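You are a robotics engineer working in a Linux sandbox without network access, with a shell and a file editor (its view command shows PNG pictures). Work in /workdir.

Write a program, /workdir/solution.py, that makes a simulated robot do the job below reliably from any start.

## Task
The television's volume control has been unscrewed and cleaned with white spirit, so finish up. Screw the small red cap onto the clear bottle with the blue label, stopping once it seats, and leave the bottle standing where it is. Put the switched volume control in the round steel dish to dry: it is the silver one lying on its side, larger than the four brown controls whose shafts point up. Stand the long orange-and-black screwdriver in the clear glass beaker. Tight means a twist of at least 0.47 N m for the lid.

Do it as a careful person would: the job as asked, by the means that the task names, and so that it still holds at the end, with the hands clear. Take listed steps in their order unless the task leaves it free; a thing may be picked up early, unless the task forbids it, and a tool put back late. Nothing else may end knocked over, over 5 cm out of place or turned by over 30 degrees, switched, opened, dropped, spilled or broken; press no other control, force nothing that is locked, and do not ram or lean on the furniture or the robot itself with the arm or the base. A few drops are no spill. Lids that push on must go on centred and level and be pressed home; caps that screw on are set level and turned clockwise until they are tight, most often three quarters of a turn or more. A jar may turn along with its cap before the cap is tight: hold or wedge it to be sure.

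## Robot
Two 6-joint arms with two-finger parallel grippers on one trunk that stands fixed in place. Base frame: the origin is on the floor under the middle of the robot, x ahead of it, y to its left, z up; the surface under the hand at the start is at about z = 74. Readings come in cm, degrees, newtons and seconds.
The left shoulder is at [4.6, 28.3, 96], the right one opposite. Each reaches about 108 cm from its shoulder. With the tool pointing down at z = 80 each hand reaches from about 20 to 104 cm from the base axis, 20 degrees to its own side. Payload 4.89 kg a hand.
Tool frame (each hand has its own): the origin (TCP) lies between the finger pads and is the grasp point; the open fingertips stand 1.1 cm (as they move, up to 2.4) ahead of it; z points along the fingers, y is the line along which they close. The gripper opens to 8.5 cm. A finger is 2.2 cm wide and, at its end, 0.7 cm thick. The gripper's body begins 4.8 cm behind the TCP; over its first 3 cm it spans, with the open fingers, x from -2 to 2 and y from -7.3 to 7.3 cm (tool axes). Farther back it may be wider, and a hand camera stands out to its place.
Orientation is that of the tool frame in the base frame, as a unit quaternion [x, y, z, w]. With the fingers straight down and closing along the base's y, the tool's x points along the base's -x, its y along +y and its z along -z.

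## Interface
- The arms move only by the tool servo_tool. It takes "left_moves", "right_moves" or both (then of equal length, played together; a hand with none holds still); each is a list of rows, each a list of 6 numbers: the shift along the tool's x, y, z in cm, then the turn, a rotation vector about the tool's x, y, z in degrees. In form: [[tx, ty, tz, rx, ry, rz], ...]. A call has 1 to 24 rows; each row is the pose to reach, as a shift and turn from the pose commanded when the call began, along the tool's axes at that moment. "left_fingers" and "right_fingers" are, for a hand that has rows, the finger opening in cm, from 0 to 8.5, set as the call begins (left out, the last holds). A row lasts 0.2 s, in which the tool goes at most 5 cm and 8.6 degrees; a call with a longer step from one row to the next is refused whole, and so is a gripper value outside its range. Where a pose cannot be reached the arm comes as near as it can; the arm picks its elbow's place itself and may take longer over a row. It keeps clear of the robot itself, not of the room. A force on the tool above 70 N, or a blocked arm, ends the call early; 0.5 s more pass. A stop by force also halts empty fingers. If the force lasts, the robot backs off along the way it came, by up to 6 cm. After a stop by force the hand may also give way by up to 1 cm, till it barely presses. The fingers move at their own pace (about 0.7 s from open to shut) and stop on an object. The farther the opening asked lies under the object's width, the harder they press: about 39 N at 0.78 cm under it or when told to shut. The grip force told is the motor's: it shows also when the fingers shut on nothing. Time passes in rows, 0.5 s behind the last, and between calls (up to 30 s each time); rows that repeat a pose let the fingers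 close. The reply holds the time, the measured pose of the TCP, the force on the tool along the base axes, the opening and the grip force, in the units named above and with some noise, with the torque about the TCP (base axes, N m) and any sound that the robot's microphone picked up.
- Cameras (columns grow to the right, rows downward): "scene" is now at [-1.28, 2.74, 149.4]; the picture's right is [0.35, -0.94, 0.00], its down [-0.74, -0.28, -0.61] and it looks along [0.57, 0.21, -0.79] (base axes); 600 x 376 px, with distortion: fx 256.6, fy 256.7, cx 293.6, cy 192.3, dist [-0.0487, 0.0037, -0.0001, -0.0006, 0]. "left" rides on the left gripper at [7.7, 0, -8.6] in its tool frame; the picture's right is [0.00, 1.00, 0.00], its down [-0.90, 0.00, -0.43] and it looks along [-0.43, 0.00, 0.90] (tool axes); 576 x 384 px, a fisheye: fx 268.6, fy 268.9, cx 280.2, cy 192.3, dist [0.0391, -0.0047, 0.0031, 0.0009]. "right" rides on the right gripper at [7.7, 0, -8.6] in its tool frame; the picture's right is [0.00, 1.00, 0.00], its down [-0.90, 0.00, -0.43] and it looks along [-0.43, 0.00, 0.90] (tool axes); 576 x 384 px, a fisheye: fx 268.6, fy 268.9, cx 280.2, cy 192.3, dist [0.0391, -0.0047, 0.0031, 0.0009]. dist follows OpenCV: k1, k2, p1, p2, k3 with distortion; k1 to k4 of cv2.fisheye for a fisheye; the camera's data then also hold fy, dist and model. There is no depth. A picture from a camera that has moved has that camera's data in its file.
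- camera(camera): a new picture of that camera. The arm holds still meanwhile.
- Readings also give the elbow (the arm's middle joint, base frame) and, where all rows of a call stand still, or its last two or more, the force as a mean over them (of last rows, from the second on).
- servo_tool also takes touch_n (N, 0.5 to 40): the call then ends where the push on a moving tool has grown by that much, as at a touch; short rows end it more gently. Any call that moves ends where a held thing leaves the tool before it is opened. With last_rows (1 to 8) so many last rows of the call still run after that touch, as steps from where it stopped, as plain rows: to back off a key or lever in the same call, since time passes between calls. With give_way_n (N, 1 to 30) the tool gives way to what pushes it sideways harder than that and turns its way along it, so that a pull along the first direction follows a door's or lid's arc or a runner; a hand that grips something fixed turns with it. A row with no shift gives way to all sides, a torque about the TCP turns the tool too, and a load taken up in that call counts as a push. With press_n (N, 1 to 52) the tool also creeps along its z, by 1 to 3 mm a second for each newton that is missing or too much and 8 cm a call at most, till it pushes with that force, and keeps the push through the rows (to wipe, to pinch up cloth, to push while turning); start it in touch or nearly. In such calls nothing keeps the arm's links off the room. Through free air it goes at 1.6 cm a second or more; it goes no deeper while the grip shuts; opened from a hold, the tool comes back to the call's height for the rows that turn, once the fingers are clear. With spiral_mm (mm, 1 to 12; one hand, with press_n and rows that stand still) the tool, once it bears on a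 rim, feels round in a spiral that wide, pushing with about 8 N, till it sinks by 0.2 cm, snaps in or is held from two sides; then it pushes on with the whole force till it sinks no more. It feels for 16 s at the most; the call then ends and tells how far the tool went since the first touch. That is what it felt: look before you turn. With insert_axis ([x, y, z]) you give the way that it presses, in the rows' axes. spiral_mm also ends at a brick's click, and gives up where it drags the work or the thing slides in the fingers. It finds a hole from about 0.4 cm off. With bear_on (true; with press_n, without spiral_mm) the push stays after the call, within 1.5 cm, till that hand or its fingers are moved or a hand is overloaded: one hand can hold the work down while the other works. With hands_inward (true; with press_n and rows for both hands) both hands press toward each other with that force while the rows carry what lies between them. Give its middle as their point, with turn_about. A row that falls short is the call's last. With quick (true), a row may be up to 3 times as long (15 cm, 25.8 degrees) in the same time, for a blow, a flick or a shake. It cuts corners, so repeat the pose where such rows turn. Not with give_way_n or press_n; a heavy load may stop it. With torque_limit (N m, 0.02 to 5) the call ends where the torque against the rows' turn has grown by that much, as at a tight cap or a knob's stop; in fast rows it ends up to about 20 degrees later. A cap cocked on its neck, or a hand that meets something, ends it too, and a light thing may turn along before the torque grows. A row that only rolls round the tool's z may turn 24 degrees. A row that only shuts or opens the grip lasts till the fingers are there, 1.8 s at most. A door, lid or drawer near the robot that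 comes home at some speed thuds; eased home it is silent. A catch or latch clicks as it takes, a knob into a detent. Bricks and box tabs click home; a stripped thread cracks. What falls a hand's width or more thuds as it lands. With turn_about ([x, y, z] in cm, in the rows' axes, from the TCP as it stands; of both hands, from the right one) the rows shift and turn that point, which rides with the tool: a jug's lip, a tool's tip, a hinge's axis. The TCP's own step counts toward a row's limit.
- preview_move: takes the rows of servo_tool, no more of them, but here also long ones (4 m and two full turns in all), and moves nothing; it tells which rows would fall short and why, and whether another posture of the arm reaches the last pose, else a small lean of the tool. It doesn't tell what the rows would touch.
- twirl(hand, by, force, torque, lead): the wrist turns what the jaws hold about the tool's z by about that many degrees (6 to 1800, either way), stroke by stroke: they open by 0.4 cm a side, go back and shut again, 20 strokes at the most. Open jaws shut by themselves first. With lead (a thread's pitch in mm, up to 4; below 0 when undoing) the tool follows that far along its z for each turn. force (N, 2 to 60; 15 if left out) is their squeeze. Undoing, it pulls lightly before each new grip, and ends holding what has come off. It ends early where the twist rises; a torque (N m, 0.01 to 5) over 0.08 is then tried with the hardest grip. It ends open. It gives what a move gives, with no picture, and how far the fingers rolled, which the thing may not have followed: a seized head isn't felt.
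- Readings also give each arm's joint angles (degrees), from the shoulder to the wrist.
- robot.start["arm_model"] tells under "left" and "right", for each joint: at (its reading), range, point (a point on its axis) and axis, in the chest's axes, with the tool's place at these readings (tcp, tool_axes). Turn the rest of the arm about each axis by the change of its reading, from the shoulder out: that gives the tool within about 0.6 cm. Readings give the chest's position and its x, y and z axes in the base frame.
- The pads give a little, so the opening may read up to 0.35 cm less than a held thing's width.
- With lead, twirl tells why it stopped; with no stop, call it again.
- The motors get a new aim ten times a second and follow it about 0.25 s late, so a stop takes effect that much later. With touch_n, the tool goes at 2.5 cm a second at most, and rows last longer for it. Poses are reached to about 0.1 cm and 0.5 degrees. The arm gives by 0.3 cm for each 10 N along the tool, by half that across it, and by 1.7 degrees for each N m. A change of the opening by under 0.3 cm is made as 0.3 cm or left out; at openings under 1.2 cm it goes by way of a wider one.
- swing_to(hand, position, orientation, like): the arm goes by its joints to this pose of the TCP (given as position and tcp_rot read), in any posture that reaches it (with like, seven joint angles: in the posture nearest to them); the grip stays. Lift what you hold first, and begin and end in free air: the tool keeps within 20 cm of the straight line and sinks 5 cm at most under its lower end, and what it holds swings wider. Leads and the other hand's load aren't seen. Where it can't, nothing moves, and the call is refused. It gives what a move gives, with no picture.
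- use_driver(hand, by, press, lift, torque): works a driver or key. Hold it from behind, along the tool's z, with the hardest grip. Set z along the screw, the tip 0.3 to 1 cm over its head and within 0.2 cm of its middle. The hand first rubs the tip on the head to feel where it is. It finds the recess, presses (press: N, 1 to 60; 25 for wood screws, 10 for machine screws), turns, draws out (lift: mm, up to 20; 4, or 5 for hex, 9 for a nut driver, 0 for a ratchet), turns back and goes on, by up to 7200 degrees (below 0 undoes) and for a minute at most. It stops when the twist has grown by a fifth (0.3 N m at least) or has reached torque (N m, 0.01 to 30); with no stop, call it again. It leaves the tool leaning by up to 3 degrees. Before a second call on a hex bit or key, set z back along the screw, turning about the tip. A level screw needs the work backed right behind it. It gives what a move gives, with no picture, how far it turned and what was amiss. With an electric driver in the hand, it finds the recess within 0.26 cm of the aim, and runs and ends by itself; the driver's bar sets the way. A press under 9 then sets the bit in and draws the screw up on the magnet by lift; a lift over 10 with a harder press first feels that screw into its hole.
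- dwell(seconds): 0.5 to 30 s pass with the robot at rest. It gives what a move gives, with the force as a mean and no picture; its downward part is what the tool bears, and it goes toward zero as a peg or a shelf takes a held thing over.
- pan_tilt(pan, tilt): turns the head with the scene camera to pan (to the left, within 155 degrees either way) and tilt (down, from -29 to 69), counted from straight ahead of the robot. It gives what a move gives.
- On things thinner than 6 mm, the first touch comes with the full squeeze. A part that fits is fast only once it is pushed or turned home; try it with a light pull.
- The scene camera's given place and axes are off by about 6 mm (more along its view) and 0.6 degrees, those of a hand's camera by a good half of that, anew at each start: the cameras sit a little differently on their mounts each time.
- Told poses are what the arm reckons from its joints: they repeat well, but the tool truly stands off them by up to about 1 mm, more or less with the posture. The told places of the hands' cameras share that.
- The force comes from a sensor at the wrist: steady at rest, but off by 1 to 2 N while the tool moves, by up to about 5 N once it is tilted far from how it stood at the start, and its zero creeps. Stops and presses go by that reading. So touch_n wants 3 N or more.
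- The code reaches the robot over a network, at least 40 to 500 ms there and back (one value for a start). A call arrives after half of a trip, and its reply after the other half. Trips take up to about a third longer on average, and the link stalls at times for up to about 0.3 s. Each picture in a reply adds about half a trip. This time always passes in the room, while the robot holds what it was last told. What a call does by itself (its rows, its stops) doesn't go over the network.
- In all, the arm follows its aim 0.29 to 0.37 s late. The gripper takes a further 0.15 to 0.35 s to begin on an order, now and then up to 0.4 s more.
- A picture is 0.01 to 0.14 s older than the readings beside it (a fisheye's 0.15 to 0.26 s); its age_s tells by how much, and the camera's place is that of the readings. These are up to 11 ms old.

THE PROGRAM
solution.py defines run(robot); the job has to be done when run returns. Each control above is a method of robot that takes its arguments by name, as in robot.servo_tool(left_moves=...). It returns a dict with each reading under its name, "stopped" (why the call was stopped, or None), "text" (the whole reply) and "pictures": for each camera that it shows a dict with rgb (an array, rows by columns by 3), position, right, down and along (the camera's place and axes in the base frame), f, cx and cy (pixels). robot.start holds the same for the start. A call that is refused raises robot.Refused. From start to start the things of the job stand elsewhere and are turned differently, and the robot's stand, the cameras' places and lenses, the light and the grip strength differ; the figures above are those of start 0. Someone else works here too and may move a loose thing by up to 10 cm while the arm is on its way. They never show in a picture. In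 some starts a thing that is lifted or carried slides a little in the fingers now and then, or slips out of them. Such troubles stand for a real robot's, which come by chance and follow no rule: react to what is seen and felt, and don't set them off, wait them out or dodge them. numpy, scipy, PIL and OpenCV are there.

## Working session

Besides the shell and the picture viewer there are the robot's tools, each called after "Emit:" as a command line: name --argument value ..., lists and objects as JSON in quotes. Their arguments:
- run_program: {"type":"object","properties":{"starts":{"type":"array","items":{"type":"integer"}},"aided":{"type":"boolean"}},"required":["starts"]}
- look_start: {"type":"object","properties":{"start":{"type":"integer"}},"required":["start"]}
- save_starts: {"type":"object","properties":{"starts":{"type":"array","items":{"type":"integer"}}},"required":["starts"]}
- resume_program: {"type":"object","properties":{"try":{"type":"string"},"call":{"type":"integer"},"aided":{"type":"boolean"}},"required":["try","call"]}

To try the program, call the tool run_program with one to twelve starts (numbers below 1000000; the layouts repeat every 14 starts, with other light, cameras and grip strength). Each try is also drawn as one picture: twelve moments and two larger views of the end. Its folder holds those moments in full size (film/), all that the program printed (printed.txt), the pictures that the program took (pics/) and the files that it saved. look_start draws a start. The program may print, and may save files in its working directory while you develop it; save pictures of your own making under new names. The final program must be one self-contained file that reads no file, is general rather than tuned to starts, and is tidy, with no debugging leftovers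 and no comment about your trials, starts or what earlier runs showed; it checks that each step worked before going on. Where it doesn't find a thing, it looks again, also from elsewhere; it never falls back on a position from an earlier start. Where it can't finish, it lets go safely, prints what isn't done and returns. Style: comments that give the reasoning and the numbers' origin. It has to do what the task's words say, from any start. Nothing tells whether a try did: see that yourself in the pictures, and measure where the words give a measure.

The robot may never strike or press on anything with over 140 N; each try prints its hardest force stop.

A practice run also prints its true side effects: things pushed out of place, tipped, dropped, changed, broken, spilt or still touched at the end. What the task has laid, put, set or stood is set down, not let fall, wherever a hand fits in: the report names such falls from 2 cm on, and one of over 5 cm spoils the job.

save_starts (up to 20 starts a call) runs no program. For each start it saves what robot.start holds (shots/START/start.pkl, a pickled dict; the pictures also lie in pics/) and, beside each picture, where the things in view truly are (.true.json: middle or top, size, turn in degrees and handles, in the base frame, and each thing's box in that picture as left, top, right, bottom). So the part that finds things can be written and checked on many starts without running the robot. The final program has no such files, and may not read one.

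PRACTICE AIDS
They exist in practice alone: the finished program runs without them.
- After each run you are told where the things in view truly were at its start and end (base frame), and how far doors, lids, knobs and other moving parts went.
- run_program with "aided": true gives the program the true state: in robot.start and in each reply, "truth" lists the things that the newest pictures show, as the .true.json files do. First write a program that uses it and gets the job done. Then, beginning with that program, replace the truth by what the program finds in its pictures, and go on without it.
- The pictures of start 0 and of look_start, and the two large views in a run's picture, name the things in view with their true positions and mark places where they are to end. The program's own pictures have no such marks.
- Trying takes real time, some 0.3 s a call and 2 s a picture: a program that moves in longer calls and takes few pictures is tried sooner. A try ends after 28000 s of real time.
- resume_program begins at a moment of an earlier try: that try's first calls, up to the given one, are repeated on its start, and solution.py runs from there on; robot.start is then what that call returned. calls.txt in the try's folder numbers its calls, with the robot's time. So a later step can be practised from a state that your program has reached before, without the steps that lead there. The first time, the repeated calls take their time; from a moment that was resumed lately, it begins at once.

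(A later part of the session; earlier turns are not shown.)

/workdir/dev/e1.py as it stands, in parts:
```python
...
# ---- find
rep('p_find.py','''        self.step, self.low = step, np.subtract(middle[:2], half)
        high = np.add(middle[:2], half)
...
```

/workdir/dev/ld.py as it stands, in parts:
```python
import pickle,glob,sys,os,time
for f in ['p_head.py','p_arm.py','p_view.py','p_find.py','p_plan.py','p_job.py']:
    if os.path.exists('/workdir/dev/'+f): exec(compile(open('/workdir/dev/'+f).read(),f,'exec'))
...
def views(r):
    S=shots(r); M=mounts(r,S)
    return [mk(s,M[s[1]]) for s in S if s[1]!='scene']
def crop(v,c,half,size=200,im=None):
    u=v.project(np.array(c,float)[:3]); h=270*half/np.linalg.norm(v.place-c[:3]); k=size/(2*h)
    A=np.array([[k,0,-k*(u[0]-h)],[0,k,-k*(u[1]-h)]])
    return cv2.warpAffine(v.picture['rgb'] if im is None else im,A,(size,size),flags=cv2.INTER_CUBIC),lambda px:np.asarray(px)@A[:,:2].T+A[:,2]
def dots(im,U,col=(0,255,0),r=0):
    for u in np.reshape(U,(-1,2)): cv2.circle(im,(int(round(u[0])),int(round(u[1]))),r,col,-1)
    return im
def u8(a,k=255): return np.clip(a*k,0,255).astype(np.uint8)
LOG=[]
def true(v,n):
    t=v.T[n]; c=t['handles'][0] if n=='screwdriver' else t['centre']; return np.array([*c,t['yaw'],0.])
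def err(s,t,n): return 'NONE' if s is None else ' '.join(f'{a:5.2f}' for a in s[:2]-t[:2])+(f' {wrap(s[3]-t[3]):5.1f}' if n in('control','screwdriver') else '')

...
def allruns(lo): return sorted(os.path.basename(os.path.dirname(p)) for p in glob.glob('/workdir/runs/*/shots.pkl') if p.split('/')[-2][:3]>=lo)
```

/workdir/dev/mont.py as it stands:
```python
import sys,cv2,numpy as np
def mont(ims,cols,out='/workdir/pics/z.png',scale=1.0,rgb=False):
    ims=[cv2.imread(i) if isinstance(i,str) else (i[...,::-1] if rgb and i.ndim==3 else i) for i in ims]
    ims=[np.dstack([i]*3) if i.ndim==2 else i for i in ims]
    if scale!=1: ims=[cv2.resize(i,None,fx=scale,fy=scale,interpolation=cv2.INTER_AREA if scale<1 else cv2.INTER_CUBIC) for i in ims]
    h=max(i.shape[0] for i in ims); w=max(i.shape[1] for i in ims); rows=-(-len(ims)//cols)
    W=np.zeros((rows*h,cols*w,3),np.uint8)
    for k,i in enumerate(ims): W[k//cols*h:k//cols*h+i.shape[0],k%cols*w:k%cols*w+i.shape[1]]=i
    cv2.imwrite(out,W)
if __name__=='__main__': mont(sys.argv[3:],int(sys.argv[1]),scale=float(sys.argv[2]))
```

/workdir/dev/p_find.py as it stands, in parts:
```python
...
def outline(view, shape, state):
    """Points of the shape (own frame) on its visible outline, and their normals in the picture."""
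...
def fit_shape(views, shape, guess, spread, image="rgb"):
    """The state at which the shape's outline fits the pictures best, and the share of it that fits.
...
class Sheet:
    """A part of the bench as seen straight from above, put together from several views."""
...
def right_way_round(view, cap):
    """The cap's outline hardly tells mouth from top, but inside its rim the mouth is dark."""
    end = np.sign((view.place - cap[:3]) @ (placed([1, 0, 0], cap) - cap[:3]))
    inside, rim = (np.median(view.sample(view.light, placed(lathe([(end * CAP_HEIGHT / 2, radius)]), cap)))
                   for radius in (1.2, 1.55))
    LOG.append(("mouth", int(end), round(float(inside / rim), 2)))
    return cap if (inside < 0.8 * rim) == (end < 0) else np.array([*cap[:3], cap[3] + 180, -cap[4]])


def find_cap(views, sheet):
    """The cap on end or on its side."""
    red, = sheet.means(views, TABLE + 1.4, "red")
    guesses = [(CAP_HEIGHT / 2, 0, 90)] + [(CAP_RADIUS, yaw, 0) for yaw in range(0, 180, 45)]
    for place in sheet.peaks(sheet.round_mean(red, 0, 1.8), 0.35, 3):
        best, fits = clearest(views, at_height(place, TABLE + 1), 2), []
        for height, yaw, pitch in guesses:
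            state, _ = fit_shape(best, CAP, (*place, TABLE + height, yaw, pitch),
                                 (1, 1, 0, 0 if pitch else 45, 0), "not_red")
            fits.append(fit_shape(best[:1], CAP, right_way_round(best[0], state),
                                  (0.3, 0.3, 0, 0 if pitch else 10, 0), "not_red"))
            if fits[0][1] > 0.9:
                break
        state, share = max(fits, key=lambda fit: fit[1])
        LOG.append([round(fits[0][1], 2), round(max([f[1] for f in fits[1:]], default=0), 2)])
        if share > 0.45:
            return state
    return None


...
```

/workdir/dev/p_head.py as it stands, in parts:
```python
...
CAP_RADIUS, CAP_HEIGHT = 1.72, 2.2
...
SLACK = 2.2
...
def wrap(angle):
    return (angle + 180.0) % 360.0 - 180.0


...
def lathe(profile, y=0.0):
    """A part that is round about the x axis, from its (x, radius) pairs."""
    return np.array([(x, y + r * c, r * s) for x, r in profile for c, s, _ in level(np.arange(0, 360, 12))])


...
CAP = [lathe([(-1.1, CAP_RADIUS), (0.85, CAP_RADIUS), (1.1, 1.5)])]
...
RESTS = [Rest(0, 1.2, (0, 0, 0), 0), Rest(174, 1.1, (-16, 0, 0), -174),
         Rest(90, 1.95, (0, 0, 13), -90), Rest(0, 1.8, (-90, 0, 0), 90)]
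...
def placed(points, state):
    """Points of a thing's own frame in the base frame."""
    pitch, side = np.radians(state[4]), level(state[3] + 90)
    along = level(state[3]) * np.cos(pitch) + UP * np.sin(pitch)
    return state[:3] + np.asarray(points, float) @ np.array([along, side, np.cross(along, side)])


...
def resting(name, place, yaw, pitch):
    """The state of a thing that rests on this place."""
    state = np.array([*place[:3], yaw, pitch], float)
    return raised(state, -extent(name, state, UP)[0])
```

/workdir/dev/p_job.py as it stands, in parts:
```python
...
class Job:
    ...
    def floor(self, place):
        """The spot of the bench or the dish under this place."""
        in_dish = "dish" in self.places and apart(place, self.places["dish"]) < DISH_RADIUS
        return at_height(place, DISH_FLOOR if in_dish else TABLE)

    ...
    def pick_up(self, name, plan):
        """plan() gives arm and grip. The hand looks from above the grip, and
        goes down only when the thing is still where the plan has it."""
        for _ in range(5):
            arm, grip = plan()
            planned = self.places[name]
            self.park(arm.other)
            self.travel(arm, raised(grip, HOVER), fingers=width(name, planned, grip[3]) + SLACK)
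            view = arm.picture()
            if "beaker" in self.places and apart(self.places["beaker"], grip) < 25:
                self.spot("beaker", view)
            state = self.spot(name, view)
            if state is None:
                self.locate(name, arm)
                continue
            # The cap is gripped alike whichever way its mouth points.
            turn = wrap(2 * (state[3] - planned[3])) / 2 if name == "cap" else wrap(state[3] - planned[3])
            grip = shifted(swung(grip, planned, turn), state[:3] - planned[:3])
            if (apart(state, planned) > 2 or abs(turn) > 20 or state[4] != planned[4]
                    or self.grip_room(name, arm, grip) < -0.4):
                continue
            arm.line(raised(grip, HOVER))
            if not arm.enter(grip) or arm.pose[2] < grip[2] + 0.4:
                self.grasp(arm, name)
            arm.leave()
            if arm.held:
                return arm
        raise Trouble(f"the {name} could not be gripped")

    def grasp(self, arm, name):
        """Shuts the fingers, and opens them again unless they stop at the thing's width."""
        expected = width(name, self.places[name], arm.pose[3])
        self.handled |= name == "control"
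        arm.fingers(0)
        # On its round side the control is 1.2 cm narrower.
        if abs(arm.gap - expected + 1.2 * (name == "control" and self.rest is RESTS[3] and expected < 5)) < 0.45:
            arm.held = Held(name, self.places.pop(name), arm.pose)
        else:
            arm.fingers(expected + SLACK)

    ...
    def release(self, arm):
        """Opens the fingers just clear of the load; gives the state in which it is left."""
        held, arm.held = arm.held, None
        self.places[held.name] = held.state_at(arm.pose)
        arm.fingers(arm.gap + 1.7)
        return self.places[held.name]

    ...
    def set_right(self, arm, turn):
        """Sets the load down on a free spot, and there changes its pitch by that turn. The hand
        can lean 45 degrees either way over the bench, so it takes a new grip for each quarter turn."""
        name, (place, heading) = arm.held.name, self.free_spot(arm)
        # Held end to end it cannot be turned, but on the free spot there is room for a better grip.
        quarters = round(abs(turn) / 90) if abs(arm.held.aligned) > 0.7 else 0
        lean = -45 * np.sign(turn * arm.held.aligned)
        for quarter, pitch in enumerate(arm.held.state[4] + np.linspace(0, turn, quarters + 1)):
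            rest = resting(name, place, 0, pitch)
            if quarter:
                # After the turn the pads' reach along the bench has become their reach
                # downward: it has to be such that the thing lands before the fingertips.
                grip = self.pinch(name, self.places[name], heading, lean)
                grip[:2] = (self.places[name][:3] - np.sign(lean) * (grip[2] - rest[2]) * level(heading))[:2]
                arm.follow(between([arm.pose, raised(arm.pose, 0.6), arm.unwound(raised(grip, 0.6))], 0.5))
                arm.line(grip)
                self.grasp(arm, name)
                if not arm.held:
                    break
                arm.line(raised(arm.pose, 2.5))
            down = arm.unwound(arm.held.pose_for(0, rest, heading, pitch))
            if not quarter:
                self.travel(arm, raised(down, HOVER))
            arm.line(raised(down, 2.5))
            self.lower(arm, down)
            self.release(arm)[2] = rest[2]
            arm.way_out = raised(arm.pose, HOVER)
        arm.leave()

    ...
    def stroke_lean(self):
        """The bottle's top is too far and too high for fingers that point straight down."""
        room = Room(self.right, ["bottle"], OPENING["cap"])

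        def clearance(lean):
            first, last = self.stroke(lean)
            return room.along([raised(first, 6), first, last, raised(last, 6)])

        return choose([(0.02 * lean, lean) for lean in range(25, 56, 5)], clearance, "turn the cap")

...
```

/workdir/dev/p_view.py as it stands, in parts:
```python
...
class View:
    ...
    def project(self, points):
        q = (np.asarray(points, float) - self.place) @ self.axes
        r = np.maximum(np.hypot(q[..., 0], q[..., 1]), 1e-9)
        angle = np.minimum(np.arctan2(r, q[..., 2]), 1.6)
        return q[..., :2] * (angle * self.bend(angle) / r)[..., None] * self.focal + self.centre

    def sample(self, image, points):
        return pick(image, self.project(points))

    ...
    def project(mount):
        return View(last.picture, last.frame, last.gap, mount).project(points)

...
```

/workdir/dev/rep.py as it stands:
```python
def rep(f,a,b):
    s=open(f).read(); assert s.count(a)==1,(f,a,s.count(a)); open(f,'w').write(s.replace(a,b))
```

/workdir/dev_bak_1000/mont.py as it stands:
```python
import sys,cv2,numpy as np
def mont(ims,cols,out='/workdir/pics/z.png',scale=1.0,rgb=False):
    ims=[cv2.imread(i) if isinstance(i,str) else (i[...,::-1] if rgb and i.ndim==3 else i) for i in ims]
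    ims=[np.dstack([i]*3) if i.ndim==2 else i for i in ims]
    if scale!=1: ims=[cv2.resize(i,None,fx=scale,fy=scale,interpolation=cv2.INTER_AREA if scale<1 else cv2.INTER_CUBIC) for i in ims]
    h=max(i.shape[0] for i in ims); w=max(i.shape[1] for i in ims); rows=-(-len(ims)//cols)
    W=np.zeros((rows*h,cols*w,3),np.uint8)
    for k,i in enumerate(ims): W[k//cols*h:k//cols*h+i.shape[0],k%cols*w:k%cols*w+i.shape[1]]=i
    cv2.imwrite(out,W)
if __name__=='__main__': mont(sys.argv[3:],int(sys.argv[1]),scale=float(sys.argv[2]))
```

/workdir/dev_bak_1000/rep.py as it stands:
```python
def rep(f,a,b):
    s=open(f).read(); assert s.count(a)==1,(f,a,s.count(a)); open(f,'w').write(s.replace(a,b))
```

```bash
cd /workdir/dev; cat > e3.py <<'E'
from rep import rep
F='p_job.py'
rep(F,'OPENING["cap"]','2 * CAP_RADIUS + SLACK')
rep(F,'''        # On its round side the control is 1.2 cm narrower.
        if abs(arm.gap - expected + 1.2 * (name == "control" and self.rest is RESTS[3] and expected < 5)) < 0.45:
''','''        # Across its shaft the control measures from 2.4 cm on, by the way it rests.
        least = 2.1 if name == "control" and expected < 5 else expected - 0.45
        if least < arm.gap < expected + 0.45:
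''')
rep(F,'''            self.release(arm)[2] = rest[2]
''','''            left = self.release(arm)
            self.places[name] = resting(name, self.floor(left), left[3], pitch)
''')
rep(F,'''            # The cap is gripped alike whichever way its mouth points.
            turn = wrap(2 * (state[3] - planned[3])) / 2 if name == "cap" else wrap(state[3] - planned[3])
''','''            turn = wrap(state[3] - planned[3])
            if name == "cap":
                # On end it has no yaw, and on its side it is gripped alike whichever way its mouth points.
                turn = 0 if state[4] else wrap(2 * turn) / 2
''')
E
python e3.py; cat > t40.py <<'E'
from ld import *
# cap finder on all surveys and single views
for r in allruns('010'):
    V=views(r); groups=[]; cur=[]
    for i,v in enumerate(V):
        if v.tag=='survey':
            cur.append(i)
            if len(cur)==8: groups.append(cur); cur=[]
        else:
            if len(cur)>4: groups.append(cur)
            cur=[]
            if ('cap' in v.tag or r[:3]=='015') and not v.held and v.tag not in('set_cap',): groups.append([i])
    for g in groups:
        vs=[V[i] for i in g]; T=vs[-1].T.get('cap')
        if T is None or T['centre'][2]>77 or T['centre'][2]<70: continue
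        t=true(vs[-1],'cap')
        if len(g)==1 and vs[0].sample(vs[0].seen,t[None,:3])[0]<1: continue
        sh=Sheet((82,-8),(44,62),0.2) if len(g)>1 else Sheet(t,18,0.1)
        LOG.clear(); s=find_cap(vs,sh)
        m=[x for x in LOG if x[0]=='mouth']
        print(r,g[0],len(g),'tilt',T.get('tilt'),'yaw',T['yaw'],'->',None if s is None else s[3:].round(0),err(s,t,'cap'),[x for x in LOG if x[0]!='mouth'],[x[1:] for x in m][:5])
E
time python t40.py 2>&1 | cut -c1-200
```

```text
010_start14 2 8 tilt 0 yaw -90.0 -> [ 0. 90.]  0.08 -0.05 [[1.0, 0]] [(1, 1.02)]
010_start14 13 1 tilt 0 yaw -90.0 -> None NONE [[0.44, 0.41]] [(1, 0.67), (-1, 0.91), (-1, 0.85), (-1, 0.83), (1, 0.84)]
010_start15 2 8 tilt 0 yaw -90.0 -> [ 0. 90.]  0.23 -0.09 [[1.0, 0]] [(1, 0.97)]
010_start15 13 1 tilt 0 yaw -90.0 -> [180. -90.] -0.05 -0.16 [[0.72, 0.64]] [(1, 0.72), (-1, 0.96), (-1, 0.96), (-1, 0.96), (1, 0.86)]
010_start17 2 8 tilt 0 yaw -90.0 -> [ 0. 90.] -0.00 -0.11 [[0.56, 0.53]] [(1, 1.02), (1, 1.01), (1, 1.01), (1, 0.99), (-1, 1.0)]
010_start17 13 1 tilt 0 yaw -90.0 -> [180. -90.] -0.27 -0.11 [[0.74, 0.45]] [(1, 0.72), (-1, 0.9), (-1, 0.95), (-1, 0.96), (1, 0.81)]
010_start20 2 8 tilt 0 yaw -90.0 -> [ 0. 90.]  0.06 -0.17 [[1.0, 0]] [(1, 1.04)]
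010_start20 13 1 tilt 0 yaw -90.0 -> [180. -90.] -0.23 -0.17 [[0.61, 0.38]] [(1, 0.69), (-1, 0.96), (-1, 0.91), (-1, 0.86), (1, 0.88)]
010_start21 2 8 tilt 0 yaw -90.0 -> [ 0. 90.]  0.11 -0.16 [[0.87, 0.42]] [(1, 1.12), (1, 0.96), (1, 0.99), (1, 1.0), (1, 0.99)]
010_start21 13 1 tilt 0 yaw -90.0 -> [180. -90.] -0.14 -0.15 [[0.74, 0.35]] [(1, 0.7), (-1, 0.98), (-1, 0.96), (-1, 0.93), (1, 0.91)]
010_start23 2 8 tilt 0 yaw -90.0 -> [ 0. 90.]  0.01  0.09 [[1.0, 0]] [(1, 0.98)]
010_start23 13 1 tilt 0 yaw -90.0 -> [180. -90.] -0.20 -0.09 [[0.68, 0.39]] [(1, 0.72), (-1, 0.96), (-1, 0.88), (-1, 0.9), (1, 0.86)]
010_start24 2 8 tilt 0 yaw -90.0 -> [ 0. 90.] -0.17  0.08 [[1.0, 0]] [(1, 1.07)]
010_start24 13 1 tilt 0 yaw -90.0 -> [180. -90.] -0.18  0.18 [[0.69, 0.4]] [(1, 0.79), (-1, 1.05), (-1, 0.96), (1, 1.01), (1, 1.0)]
010_start25 2 8 tilt 0 yaw -90.0 -> [ 0. 90.] -0.24 -0.05 [[1.0, 0]] [(1, 1.04)]
010_start25 13 1 tilt 0 yaw -90.0 -> [180. -90.] -0.18 -0.17 [[0.61, 0.36]] [(1, 0.71), (-1, 0.92), (-1, 0.96), (-1, 0.93), (1, 0.83)]
010_start26 2 8 tilt 0 yaw -90.0 -> [ 0. 90.] -0.11  0.06 [[1.0, 0]] [(1, 0.98)]
010_start26 13 1 tilt 0 yaw -90.0 -> [221.   0.] -0.53 -0.44 [[0.42, 0.56]] [(1, 0.69), (-1, 0.96), (-1, 0.88), (-1, 0.82), (1, 0.88)]
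010_start27 2 8 tilt 0 yaw -90.0 -> [ 0. 90.]  0.08 -0.21 [[1.0, 0]] [(1, 1.13)]
010_start27 13 1 tilt 0 yaw -90.0 -> [180. -90.]  0.02 -0.40 [[0.66, 0.35]] [(1, 0.63), (1, 0.96), (-1, 0.8), (-1, 0.76), (-1, 0.95)]
010_start30 2 8 tilt 0 yaw -90.0 -> [ 0. 90.] -0.05  0.07 [[1.0, 0]] [(1, 1.01)]
010_start30 13 1 tilt 0 yaw -90.0 -> [180. -90.]  0.04 -0.29 [[0.54, 0.44]] [(1, 0.62), (1, 0.88), (-1, 1.1), (-1, 0.97), (-1, 0.9)]
010_start32 2 8 tilt 0 yaw -90.0 -> [ 0. 90.] -0.20  0.14 [[1.0, 0]] [(1, 1.1)]
010_start32 13 1 tilt 0 yaw -90.0 -> [180. -90.] -0.20 -0.07 [[0.81, 0.38]] [(1, 0.78), (-1, 0.98), (-1, 0.97), (-1, 0.95), (1, 0.85)]
012_start1 0 8 tilt 0 yaw -90.0 -> [ 0. 90.] -0.20  0.13 [[0.92, 0]] [(1, 0.96)]
012_start1 9 1 tilt 0 yaw -90.0 -> [180. -90.] -0.23 -0.13 [[0.69, 0.44]] [(1, 0.77), (-1, 1.05), (-1, 0.94), (-1, 0.96), (1, 0.89)]
013_start1 0 8 tilt 0 yaw -90.0 -> [ 0. 90.] -0.20  0.15 [[0.87, 0.46]] [(1, 0.94), (1, 0.99), (-1, 0.91), (-1, 0.96), (-1, 0.95)]
013_start1 9 1 tilt 0 yaw -90.0 -> [180. -90.] -0.27 -0.11 [[0.74, 0.47]] [(1, 0.78), (-1, 0.99), (-1, 0.96), (-1, 0.95), (1, 0.88)]
014_start42 0 8 tilt 0 yaw -90.0 -> [ 0. 90.] -0.02  0.07 [[1.0, 0]] [(1, 1.02)]
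014_start42 9 1 tilt 0 yaw -90.0 -> [180. -90.] -0.17 -0.12 [[0.71, 0.53]] [(1, 0.72), (-1, 0.97), (-1, 0.95), (-1, 0.93), (1, 0.91)]
014_start44 0 8 tilt 0 yaw -90.0 -> [ 0. 90.] -0.27  0.06 [[1.0, 0]] [(1, 0.96)]
014_start44 9 1 tilt 0 yaw -90.0 -> [ 0. 90.]  0.01 -0.02 [[0.88, 0.35]] [(1, 0.87), (-1, 1.03), (1, 1.01), (1, 0.96), (1, 1.0)]
014_start45 0 8 tilt 0 yaw -90.0 -> [25.  0.] -0.09 -0.05 [[0.44, 0.59]] [(1, 0.9), (1, 1.03), (1, 0.99), (1, 1.01), (-1, 1.0)]
014_start45 9 1 tilt 0 yaw -90.0 -> [180. -90.] -0.26 -0.17 [[0.82, 0.51]] [(1, 0.75), (-1, 1.03), (-1, 0.95), (-1, 0.96), (1, 0.93)]
014_start46 0 8 tilt 0 yaw -90.0 -> [ 0. 90.] -0.40 -0.24 [[0.89, 0.46]] [(1, 1.06), (1, 1.0), (1, 0.99), (1, 0.93), (1, 0.94)]
014_start46 9 1 tilt 0 yaw -90.0 -> [180. -90.] -0.27 -0.10 [[0.74, 0.41]] [(1, 0.76), (-1, 0.99), (-1, 0.95), (-1, 0.88), (1, 0.86)]
014_start46 10 8 tilt 180 yaw 0.0 -> [180. -90.] -0.24 -0.06 [[1.0, 0]] [(1, 0.67)]
014_start46 18 1 tilt 180 yaw 0.0 -> [180. -90.] -0.06 -0.02 [[0.94, 0]] [(1, 0.57)]
014_start46 19 1 tilt 180 yaw 0.0 -> [180. -90.] -0.05 -0.03 [[0.96, 0]] [(1, 0.45)]
014_start46 24 8 tilt 180 yaw 0.0 -> [ 0. 90.] -0.20 -0.33 [[1.0, 0]] [(1, 0.88)]
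014_start46 32 1 tilt 180 yaw 0.0 -> [180. -90.] -0.07 -0.02 [[0.95, 0]] [(1, 0.54)]
014_start46 33 1 tilt 180 yaw 0.0 -> [180. -90.] -0.06  0.00 [[0.95, 0]] [(1, 0.47)]
014_start46 38 8 tilt 180 yaw -1.0 -> [ 0. 90.] -0.29 -0.22 [[1.0, 0]] [(1, 0.82)]
014_start46 46 1 tilt 180 yaw -1.0 -> [180. -90.] -0.09 -0.10 [[0.97, 0]] [(1, 0.54)]
014_start46 47 1 tilt 180 yaw -1.0 -> [180. -90.] -0.09 -0.09 [[0.96, 0]] [(1, 0.57)]
014_start46 52 8 tilt 180 yaw 0.0 -> [180. -90.] -0.20 -0.11 [[1.0, 0]] [(1, 0.64)]
014_start46 60 1 tilt 180 yaw 0.0 -> [180. -90.] -0.04 -0.02 [[0.95, 0]] [(1, 0.55)]
014_start46 61 1 tilt 180 yaw 0.0 -> [180. -90.] -0.06 -0.02 [[0.95, 0]] [(1, 0.49)]
014_start47 0 8 tilt 0 yaw -90.0 -> [ 0. 90.]  0.15 -0.00 [[1.0, 0]] [(1, 1.11)]
014_start47 9 1 tilt 0 yaw -90.0 -> [180. -90.] -0.17 -0.13 [[0.68, 0.41]] [(1, 0.75), (-1, 1.0), (-1, 0.95), (-1, 1.04), (1, 1.0)]
014_start48 0 8 tilt 0 yaw -90.0 -> [ 0. 90.] -0.12 -0.03 [[1.0, 0]] [(1, 1.11)]
014_start48 9 1 tilt 0 yaw -90.0 -> [180. -90.] -0.30 -0.18 [[0.64, 0.42]] [(1, 0.8), (-1, 0.94), (-1, 0.96), (-1, 0.94), (1, 0.88)]
014_start49 0 8 tilt 0 yaw -90.0 -> [ 0. 90.] -0.33  0.09 [[1.0, 0]] [(1, 1.03)]
014_start49 9 8 tilt 0 yaw -90.0 -> [ 0. 90.] -0.23  0.21 [[1.0, 0]] [(1, 0.99)]
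014_start49 17 1 tilt 0 yaw -90.0 -> [ 0. 90.] -0.10 -0.02 [[0.84, 0.45]] [(1, 0.82), (-1, 1.03), (-1, 0.98), (1, 0.8), (1, 0.82)]
015_start47 0 8 tilt 0 yaw -90.0 -> [ 0. 90.]  0.12  0.03 [[1.0, 0]] [(1, 1.11)]
015_start47 8 1 tilt 0 yaw -90.0 -> [180. -90.]  0.26  0.05 [[0.94, 0]] [(1, 0.78)]
015_start47 9 1 tilt 0 yaw -90.0 -> [ 0. 90.]  0.05  0.14 [[1.0, 0]] [(1, 0.99)]
015_start47 10 1 tilt 0 yaw -90.0 -> [180. -90.] -0.20  0.07 [[0.87, 0.65]] [(1, 0.77), (-1, 0.82), (-1, 0.84), (1, 0.99), (1, 0.98)]
015_start47 11 1 tilt 0 yaw -90.0 -> [ 0. 90.]  0.09  0.03 [[0.93, 0]] [(1, 0.91)]
015_start47 12 1 tilt 0 yaw -90.0 -> [ 0. 90.]  0.11  0.06 [[0.88, 0.53]] [(1, 0.83), (-1, 0.97), (-1, 1.02), (-1, 1.02), (1, 0.96)]
015_start47 13 1 tilt 0 yaw -90.0 -> [180. -90.] -0.21  0.07 [[0.86, 0.58]] [(1, 0.77), (-1, 0.98), (-1, 0.84), (1, 1.01), (1, 1.02)]
015_start47 14 1 tilt 0 yaw -90.0 -> [ 0. 90.]  0.09  0.03 [[0.93, 0]] [(1, 0.92)]
015_start47 15 1 tilt 0 yaw -90.0 -> [ 0. 90.]  0.11  0.06 [[0.9, 0]] [(1, 0.88)]
015_start47 16 1 tilt 0 yaw -90.0 -> [180. -90.] -0.23  0.07 [[0.87, 0.62]] [(1, 0.75), (-1, 0.79), (-1, 0.85), (1, 0.99), (1, 0.99)]
015_start47 17 1 tilt 0 yaw -90.0 -> [ 0. 90.] -0.04 -0.03 [[0.8, 0.44]] [(1, 0.91), (-1, 0.98), (1, 0.98), (1, 1.1), (1, 1.09)]
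015_start47 18 1 tilt 90 yaw 63.0 -> [-30.   0.]  0.03 -0.08 [[0.35, 0.89]] [(1, 0.89), (-1, 0.42), (-1, 0.86), (-1, 0.86), (1, 0.36)]
015_start47 19 1 tilt 90 yaw 63.0 -> [329.   0.]  0.08 -0.12 [[0.18, 0.79]] [(1, 0.79), (-1, 0.8), (-1, 0.9), (-1, 0.85), (1, 0.74)]
015_start47 20 1 tilt 90 yaw 63.0 -> [332.   0.]  0.12  0.01 [[0.36, 0.94]] [(1, 1.02), (1, 0.94), (-1, 0.88), (-1, 0.78), (-1, 0.94)]
015_start47 21 1 tilt 180 yaw 125.0 -> [180. -90.]  0.08 -0.07 [[0.96, 0]] [(1, 0.53)]
015_start47 22 1 tilt 180 yaw 125.0 -> [180. -90.]  0.15 -0.05 [[0.89, 0.6]] [(1, 0.5), (-1, 0.79), (-1, 0.91), (-1, 0.69), (1, 0.65)]
015_start47 23 1 tilt 180 yaw 125.0 -> [180. -90.]  0.13 -0.00 [[1.0, 0]] [(1, 0.63)]
015_start47 24 1 tilt 0 yaw 17.0 -> [180. -90.] -0.12 -0.17 [[0.74, 0.62]] [(1, 0.74), (-1, 0.93), (-1, 0.98), (-1, 0.9), (1, 0.82)]
016_start47 0 8 tilt 0 yaw -90.0 -> [ 0. 90.]  0.12  0.03 [[1.0, 0]] [(1, 1.12)]
017_start47 0 8 tilt 0 yaw -90.0 -> [ 0. 90.]  0.17  0.01 [[1.0, 0]] [(1, 1.1)]
017_start47 9 1 tilt 0 yaw -90.0 -> [180. -90.] -0.13 -0.12 [[0.74, 0.45]] [(1, 0.74), (-1, 0.97), (-1, 0.92), (-1, 0.92), (1, 0.87)]
018_start47 0 8 tilt 0 yaw -90.0 -> [ 0. 90.]  0.08  0.00 [[1.0, 0]] [(1, 1.09)]
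018_start47 9 1 tilt 0 yaw -90.0 -> [180. -90.] -0.12 -0.18 [[0.69, 0.44]] [(1, 0.76), (-1, 0.96), (-1, 0.94), (-1, 0.93), (1, 0.86)]
019_start47 0 8 tilt 0 yaw -90.0 -> [ 0. 90.]  0.08 -0.03 [[1.0, 0]] [(1, 1.12)]
019_start47 9 1 tilt 0 yaw -90.0 -> [180. -90.] -0.16 -0.17 [[0.68, 0.45]] [(1, 0.73), (-1, 0.98), (-1, 0.92), (-1, 0.93), (1, 0.86)]
real	0m41.258s
user	0m36.032s
sys	0m1.684s
```

```bash
cd /workdir/dev; cat > t41.py <<'E'
from ld import *
L=[('010_start14',13),('010_start26',13),('010_start30',13),('014_start45',9),('015_start47',24),('014_start46',18),('015_start47',21),('015_start47',23),('015_start47',18),('015_start47',20)]
A,B,C=[],[],[]
for r,i in L:
    v=views(r)[i]; t=true(v,'cap'); s=find_cap([v],Sheet(t,18,0.1))
    im,f=crop(v,t,3,180); A.append(im.copy())
    B.append(np.dstack([crop(v,t,3,180,u8(v.redness,400))[0]]*3))
    t[4]=90; t[2]=75.1
    dots(im,f(v.project(placed(outline(v,CAP,t)[0],t))),(0,255,0))
    if s is not None: dots(im,f(v.project(placed(outline(v,CAP,s)[0],s))),(0,100,255),1)
    C.append(im)
mont(A+B+C,len(L),rgb=True)
E
python t41.py
```

```text
(no output)
```

View /workdir/pics/z.png

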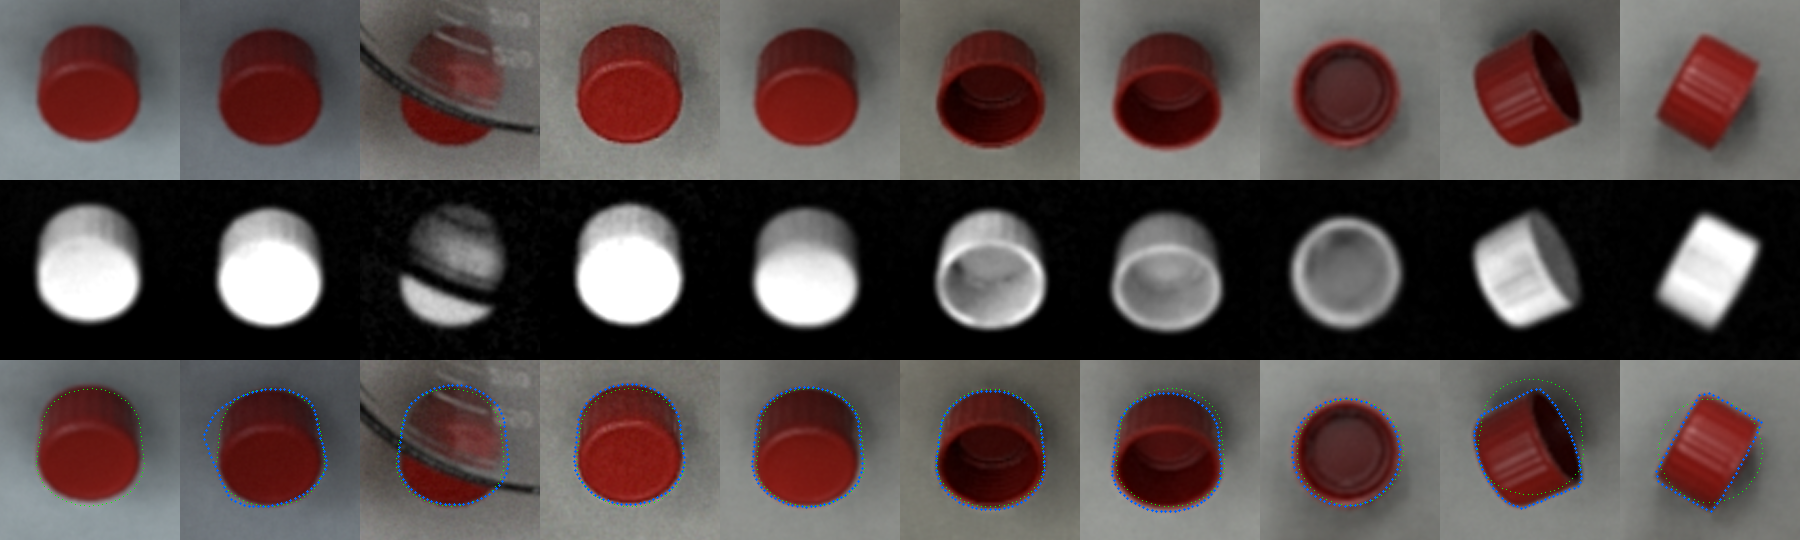

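```bash
cd /workdir/dev; python - <<'E'
from rep import rep
rep('p_find.py','''np.median(view.sample(view.light, placed(lathe([(end * CAP_HEIGHT / 2, radius)]), cap)))
                   for radius in (1.2, 1.55))''','''np.median(view.sample(view.redness, placed(lathe([(end * CAP_HEIGHT / 2, radius)]), cap)))
                   for radius in (1.05, 1.55))''')
rep('p_find.py','(inside < 0.8 * rim)','(inside < 0.95 * rim)')
rep('p_find.py','''            fits.append(fit_shape(best[:1], CAP, right_way_round(best[0], state),''','''            fits.append(fit_shape(best, CAP, right_way_round(best[0], state),''')
E
python t40.py 2>&1 | sed 's/_start//; s/yaw -90.0//' | cut -c1-150
```

```text
01014 2 8 tilt 0  -> [ 0. 90.]  0.05 -0.12 [[0.73, 0.48]] [(1, 1.59), (1, 1.06), (1, 1.06), (1, 1.05), (-1, 1.81)]
01014 13 1 tilt 0  -> [ 0. 90.] -0.14 -0.11 [[0.76, 0.41]] [(1, 1.8), (-1, 1.39), (-1, 1.25), (-1, 1.25), (1, 1.59)]
01015 2 8 tilt 0  -> [ 0. 90.]  0.29 -0.16 [[0.79, 0.49]] [(1, 1.53), (1, 1.38), (-1, 1.58), (-1, 1.37), (-1, 1.39)]
01015 13 1 tilt 0  -> [ 0. 90.]  0.09 -0.09 [[0.9, 0.64]] [(1, 1.44), (-1, 1.46), (-1, 1.4), (-1, 1.33), (1, 1.58)]
01017 2 8 tilt 0  -> [ 0. 90.] -0.08 -0.10 [[0.62, 0.52]] [(1, 1.58), (1, 1.19), (1, 1.35), (1, 1.39), (-1, 1.43)]
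01017 13 1 tilt 0  -> [ 0. 90.] -0.10 -0.05 [[0.82, 0.45]] [(1, 1.54), (-1, 1.38), (-1, 1.27), (-1, 1.26), (1, 1.37)]
01020 2 8 tilt 0  -> [ 0. 90.]  0.04 -0.12 [[0.86, 0.56]] [(1, 1.42), (1, 1.16), (1, 1.15), (1, 1.26), (-1, 1.42)]
01020 13 1 tilt 0  -> [ 0. 90.] -0.10 -0.12 [[0.82, 0.38]] [(1, 1.64), (-1, 1.36), (-1, 1.28), (-1, 1.32), (1, 1.51)]
01021 2 8 tilt 0  -> [ 0. 90.]  0.03 -0.11 [[0.65, 0.61]] [(1, 1.37), (1, 1.13), (1, 1.16), (1, 1.34), (1, 1.45)]
01021 13 1 tilt 0  -> [ 0. 90.]  0.01 -0.09 [[0.9, 0.35]] [(1, 1.44), (-1, 1.36), (-1, 1.24), (-1, 1.28), (1, 1.44)]
01023 2 8 tilt 0  -> [ 0. 90.] -0.00  0.02 [[0.84, 0.49]] [(1, 1.59), (1, 1.09), (1, 1.11), (1, 1.27), (-1, 1.29)]
01023 13 1 tilt 0  -> [ 0. 90.] -0.06 -0.02 [[0.89, 0.39]] [(1, 1.48), (-1, 1.37), (-1, 1.2), (-1, 1.25), (1, 1.57)]
01024 2 8 tilt 0  -> [ 0. 90.] -0.07  0.02 [[0.73, 0.53]] [(1, 1.42), (-1, 1.07), (-1, 1.54), (1, 1.06), (1, 1.05)]
01024 13 1 tilt 0  -> [ 0. 90.] -0.02  0.03 [[0.8, 0.4]] [(1, 1.92), (-1, 1.61), (-1, 1.64), (1, 2.28), (1, 1.62)]
01025 2 8 tilt 0  -> [ 0. 90.] -0.14 -0.10 [[0.75, 0.53]] [(1, 1.39), (-1, 1.18), (-1, 1.83), (1, 1.09), (1, 1.05)]
01025 13 1 tilt 0  -> [ 0. 90.] -0.04 -0.12 [[0.86, 0.36]] [(1, 1.56), (-1, 1.48), (-1, 1.34), (-1, 1.33), (1, 1.73)]
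01026 2 8 tilt 0  -> [ 0. 90.] -0.02 -0.01 [[0.65, 0.56]] [(1, 1.45), (1, 1.45), (1, 1.2), (1, 1.08), (-1, 2.27)]
01026 13 1 tilt 0  -> [ 0. 90.] -0.00 -0.02 [[0.74, 0.56]] [(1, 1.64), (-1, 1.41), (-1, 1.3), (-1, 1.28), (1, 1.59)]
01027 2 8 tilt 0  -> [ 0. 90.]  0.07 -0.20 [[0.88, 0.45]] [(1, 1.38), (-1, 1.71), (-1, 1.84), (1, 1.21), (1, 1.34)]
01027 13 1 tilt 0  -> [ 0. 90.]  0.01 -0.21 [[0.55, 0.34]] [(1, 2.32), (1, 1.09), (-1, 1.02), (-1, 1.07), (-1, 1.06)]
01030 2 8 tilt 0  -> [ 0. 90.] -0.00  0.07 [[0.82, 0.46]] [(1, 1.56), (1, 1.57), (-1, 1.5), (-1, 1.35), (-1, 1.39)]
01030 13 1 tilt 0  -> [ 0. 90.] -0.06 -0.10 [[0.54, 0.44]] [(1, 1.5), (1, 1.26), (-1, 1.14), (-1, 1.23), (-1, 1.52)]
01032 2 8 tilt 0  -> [ 0. 90.] -0.14  0.03 [[0.65, 0.5]] [(1, 1.39), (1, 1.32), (1, 1.24), (1, 1.05), (1, 1.06)]
01032 13 1 tilt 0  -> [ 0. 90.] -0.04 -0.02 [[0.91, 0]] [(1, 1.32)]
0121 0 8 tilt 0  -> [ 0. 90.] -0.20  0.13 [[0.87, 0.5]] [(1, 1.58), (1, 1.48), (-1, 1.68), (-1, 1.24), (-1, 1.21)]
0121 9 1 tilt 0  -> [ 0. 90.] -0.10 -0.06 [[0.82, 0.44]] [(1, 1.49), (-1, 1.5), (-1, 1.2), (-1, 1.45), (1, 1.75)]
0131 0 8 tilt 0  -> [ 0. 90.] -0.21  0.17 [[0.9, 0.47]] [(1, 1.55), (1, 1.49), (-1, 1.54), (-1, 1.23), (-1, 1.36)]
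0131 9 1 tilt 0  -> [ 0. 90.] -0.14 -0.04 [[0.86, 0.47]] [(1, 1.48), (-1, 1.47), (-1, 1.41), (-1, 1.43), (1, 1.67)]
01442 0 8 tilt 0  -> [ 0. 90.] -0.03 -0.00 [[0.69, 0.46]] [(1, 1.49), (1, 1.16), (1, 1.09), (1, 1.07), (-1, 2.04)]
01442 9 1 tilt 0  -> [ 0. 90.] -0.05 -0.06 [[0.89, 0.53]] [(1, 1.52), (-1, 1.38), (-1, 1.36), (-1, 1.32), (1, 1.56)]
01444 0 8 tilt 0  -> [ 0. 90.] -0.30  0.01 [[0.92, 0]] [(1, 1.4)]
01444 9 1 tilt 0  -> [ 0. 90.]  0.01 -0.02 [[0.88, 0.35]] [(1, 1.39), (-1, 2.02), (1, 2.55), (1, 2.61), (1, 2.38)]
01445 0 8 tilt 0  -> [ 0. 90.] -0.17 -0.12 [[0.77, 0.51]] [(1, 1.7), (1, 1.44), (1, 1.45), (1, 1.45), (-1, 1.6)]
01445 9 1 tilt 0  -> [ 0. 90.] -0.12 -0.10 [[0.94, 0]] [(1, 1.43)]
01446 0 8 tilt 0  -> [ 0. 90.] -0.30 -0.10 [[0.64, 0.52]] [(1, 1.41), (1, 1.56), (1, 1.52), (1, 1.47), (1, 1.4)]
01446 9 1 tilt 0  -> [ 0. 90.] -0.13 -0.04 [[0.89, 0.41]] [(1, 1.44), (-1, 1.58), (-1, 1.31), (-1, 1.34), (1, 1.67)]
01446 10 8 tilt 180 yaw 0.0 -> [232.   0.] -0.26 -0.12 [[0.67, 0.72]] [(1, 0.98), (-1, 1.16), (-1, 1.02), (-1, 1.01), (1, 1.13)]
01446 18 1 tilt 180 yaw 0.0 -> [ 0. 90.]  0.10  0.05 [[0.96, 0]] [(1, 0.98)]
01446 19 1 tilt 180 yaw 0.0 -> [ 0. 90.]  0.09  0.03 [[0.97, 0]] [(1, 1.0)]
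01446 24 8 tilt 180 yaw 0.0 -> [180. -90.] -0.21 -0.21 [[0.78, 0.65]] [(1, 0.73), (-1, 1.24), (-1, 0.96), (1, 1.24), (1, 1.4)]
01446 32 1 tilt 180 yaw 0.0 -> [ 0. 90.]  0.09  0.06 [[0.96, 0]] [(1, 1.03)]
01446 33 1 tilt 180 yaw 0.0 -> [ 0. 90.]  0.08  0.06 [[0.96, 0]] [(1, 1.02)]
01446 38 8 tilt 180 yaw -1.0 -> [180. -90.] -0.24 -0.14 [[0.75, 0.65]] [(1, 0.8), (-1, 1.07), (-1, 0.96), (-1, 0.99), (1, 1.12)]
01446 46 1 tilt 180 yaw -1.0 -> [ 0. 90.]  0.06 -0.02 [[0.97, 0]] [(1, 1.06)]
01446 47 1 tilt 180 yaw -1.0 -> [ 0. 90.]  0.05 -0.03 [[0.97, 0]] [(1, 1.01)]
01446 52 8 tilt 180 yaw 0.0 -> [180. -90.] -0.17 -0.04 [[0.74, 0.74]] [(1, 0.87), (-1, 1.09), (-1, 1.07), (-1, 1.07), (1, 1.15)]
01446 60 1 tilt 180 yaw 0.0 -> [ 0. 90.]  0.11  0.06 [[0.96, 0]] [(1, 1.05)]
01446 61 1 tilt 180 yaw 0.0 -> [ 0. 90.]  0.08  0.04 [[0.96, 0]] [(1, 1.04)]
01447 0 8 tilt 0  -> [ 0. 90.]  0.14 -0.05 [[0.71, 0.44]] [(1, 1.38), (1, 1.18), (1, 1.15), (1, 1.04), (-1, 1.81)]
01447 9 1 tilt 0  -> [ 0. 90.]  0.00 -0.07 [[0.85, 0.41]] [(1, 1.61), (-1, 1.12), (-1, 1.54), (-1, 1.45), (1, 1.72)]
01448 0 8 tilt 0  -> [ 0. 90.] -0.09 -0.05 [[0.93, 0]] [(1, 1.43)]
01448 9 1 tilt 0  -> [ 0. 90.] -0.16 -0.15 [[0.75, 0.42]] [(1, 1.64), (-1, 1.51), (-1, 1.45), (-1, 1.51), (1, 1.75)]
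01449 0 8 tilt 0  -> [ 0. 90.] -0.20 -0.02 [[0.55, 0.51]] [(1, 1.42), (1, 1.48), (1, 1.27), (1, 1.06), (1, 1.03)]
01449 9 8 tilt 0  -> [ 0. 90.] -0.15  0.07 [[0.57, 0.41]] [(1, 1.54), (1, 1.49), (1, 1.13), (1, 1.08), (1, 1.08)]
01449 17 1 tilt 0  -> [ 0. 90.] -0.10 -0.02 [[0.84, 0.45]] [(1, 1.52), (-1, 1.69), (-1, 1.69), (1, 2.11), (1, 2.13)]
01547 0 8 tilt 0  -> [ 0. 90.]  0.11 -0.03 [[0.71, 0.47]] [(1, 1.37), (1, 1.15), (1, 1.23), (1, 1.03), (-1, 2.01)]
01547 8 1 tilt 0  -> [ 0. 90.]  0.10  0.10 [[1.0, 0]] [(1, 1.62)]
01547 9 1 tilt 0  -> [ 0. 90.]  0.05  0.14 [[1.0, 0]] [(1, 1.81)]
01547 10 1 tilt 0  -> [ 0. 90.]  0.05  0.07 [[0.92, 0]] [(1, 1.63)]
01547 11 1 tilt 0  -> [ 0. 90.]  0.09  0.03 [[0.93, 0]] [(1, 1.53)]
01547 12 1 tilt 0  -> [ 0. 90.]  0.11  0.06 [[0.88, 0.53]] [(1, 1.4), (-1, 1.62), (-1, 1.67), (-1, 1.69), (1, 1.88)]
01547 13 1 tilt 0  -> [ 0. 90.]  0.03  0.06 [[0.95, 0]] [(1, 1.65)]
01547 14 1 tilt 0  -> [ 0. 90.]  0.09  0.03 [[0.93, 0]] [(1, 1.59)]
01547 15 1 tilt 0  -> [ 0. 90.]  0.11  0.06 [[0.9, 0]] [(1, 1.44)]
01547 16 1 tilt 0  -> [ 0. 90.]  0.01  0.06 [[0.91, 0]] [(1, 1.67)]
01547 17 1 tilt 0  -> [ 0. 90.] -0.04 -0.03 [[0.8, 0.44]] [(1, 1.48), (-1, 2.18), (1, 2.11), (1, 2.78), (1, 2.47)]
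01547 18 1 tilt 90 yaw 63.0 -> [148.   0.] -0.05 -0.03 [[0.35, 0.8]] [(1, 2.71), (-1, 1.46), (-1, 1.76), (-1, 2.58), (1, 1.93)]
01547 19 1 tilt 90 yaw 63.0 -> [148.   0.]  0.06 -0.07 [[0.21, 0.62]] [(1, 2.31), (-1, 1.34), (-1, 1.33), (-1, 2.07), (1, 1.38)]
01547 20 1 tilt 90 yaw 63.0 -> [332.   0.]  0.12  0.01 [[0.36, 0.94]] [(1, 1.93), (1, 1.2), (-1, 2.68), (-1, 3.53), (-1, 1.2)]
01547 21 1 tilt 180 yaw 125.0 -> [ 0. 90.]  0.25  0.02 [[0.97, 0]] [(1, 1.01)]
01547 22 1 tilt 180 yaw 125.0 -> [180. -90.]  0.15 -0.05 [[0.89, 0.6]] [(1, 0.88), (-1, 1.31), (-1, 1.57), (-1, 1.28), (1, 1.19)]
01547 23 1 tilt 180 yaw 125.0 -> [180. -90.]  0.13 -0.00 [[1.0, 0]] [(1, 0.7)]
01547 24 1 tilt 0 yaw 17.0 -> [ 0. 90.]  0.05 -0.11 [[0.81, 0.62]] [(1, 1.63), (-1, 1.43), (-1, 1.39), (-1, 1.36), (1, 1.56)]
01647 0 8 tilt 0  -> [ 0. 90.]  0.10 -0.02 [[0.73, 0.45]] [(1, 1.4), (1, 1.13), (1, 1.18), (1, 1.03), (-1, 1.95)]
01747 0 8 tilt 0  -> [ 0. 90.]  0.15 -0.03 [[0.71, 0.5]] [(1, 1.38), (1, 1.19), (1, 1.19), (1, 1.06), (-1, 1.88)]
01747 9 1 tilt 0  -> [ 0. 90.]  0.02 -0.08 [[0.84, 0.45]] [(1, 1.53), (-1, 1.62), (-1, 1.43), (-1, 1.44), (1, 1.66)]
01847 0 8 tilt 0  -> [ 0. 90.]  0.07 -0.05 [[0.7, 0.42]] [(1, 1.37), (1, 1.15), (1, 1.22), (1, 1.13), (-1, 1.96)]
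01847 9 1 tilt 0  -> [ 0. 90.]  0.02 -0.13 [[0.84, 0.44]] [(1, 1.53), (-1, 1.67), (-1, 1.43), (-1, 1.6), (1, 1.78)]
01947 0 8 tilt 0  -> [ 0. 90.]  0.07 -0.07 [[0.7, 0.49]] [(1, 1.37), (1, 1.13), (1, 1.24), (1, 1.06), (-1, 1.89)]
01947 9 1 tilt 0  -> [ 0. 90.] -0.01 -0.12 [[0.8, 0.45]] [(1, 1.58), (-1, 1.57), (-1, 1.42), (-1, 1.46), (1, 1.66)]
```

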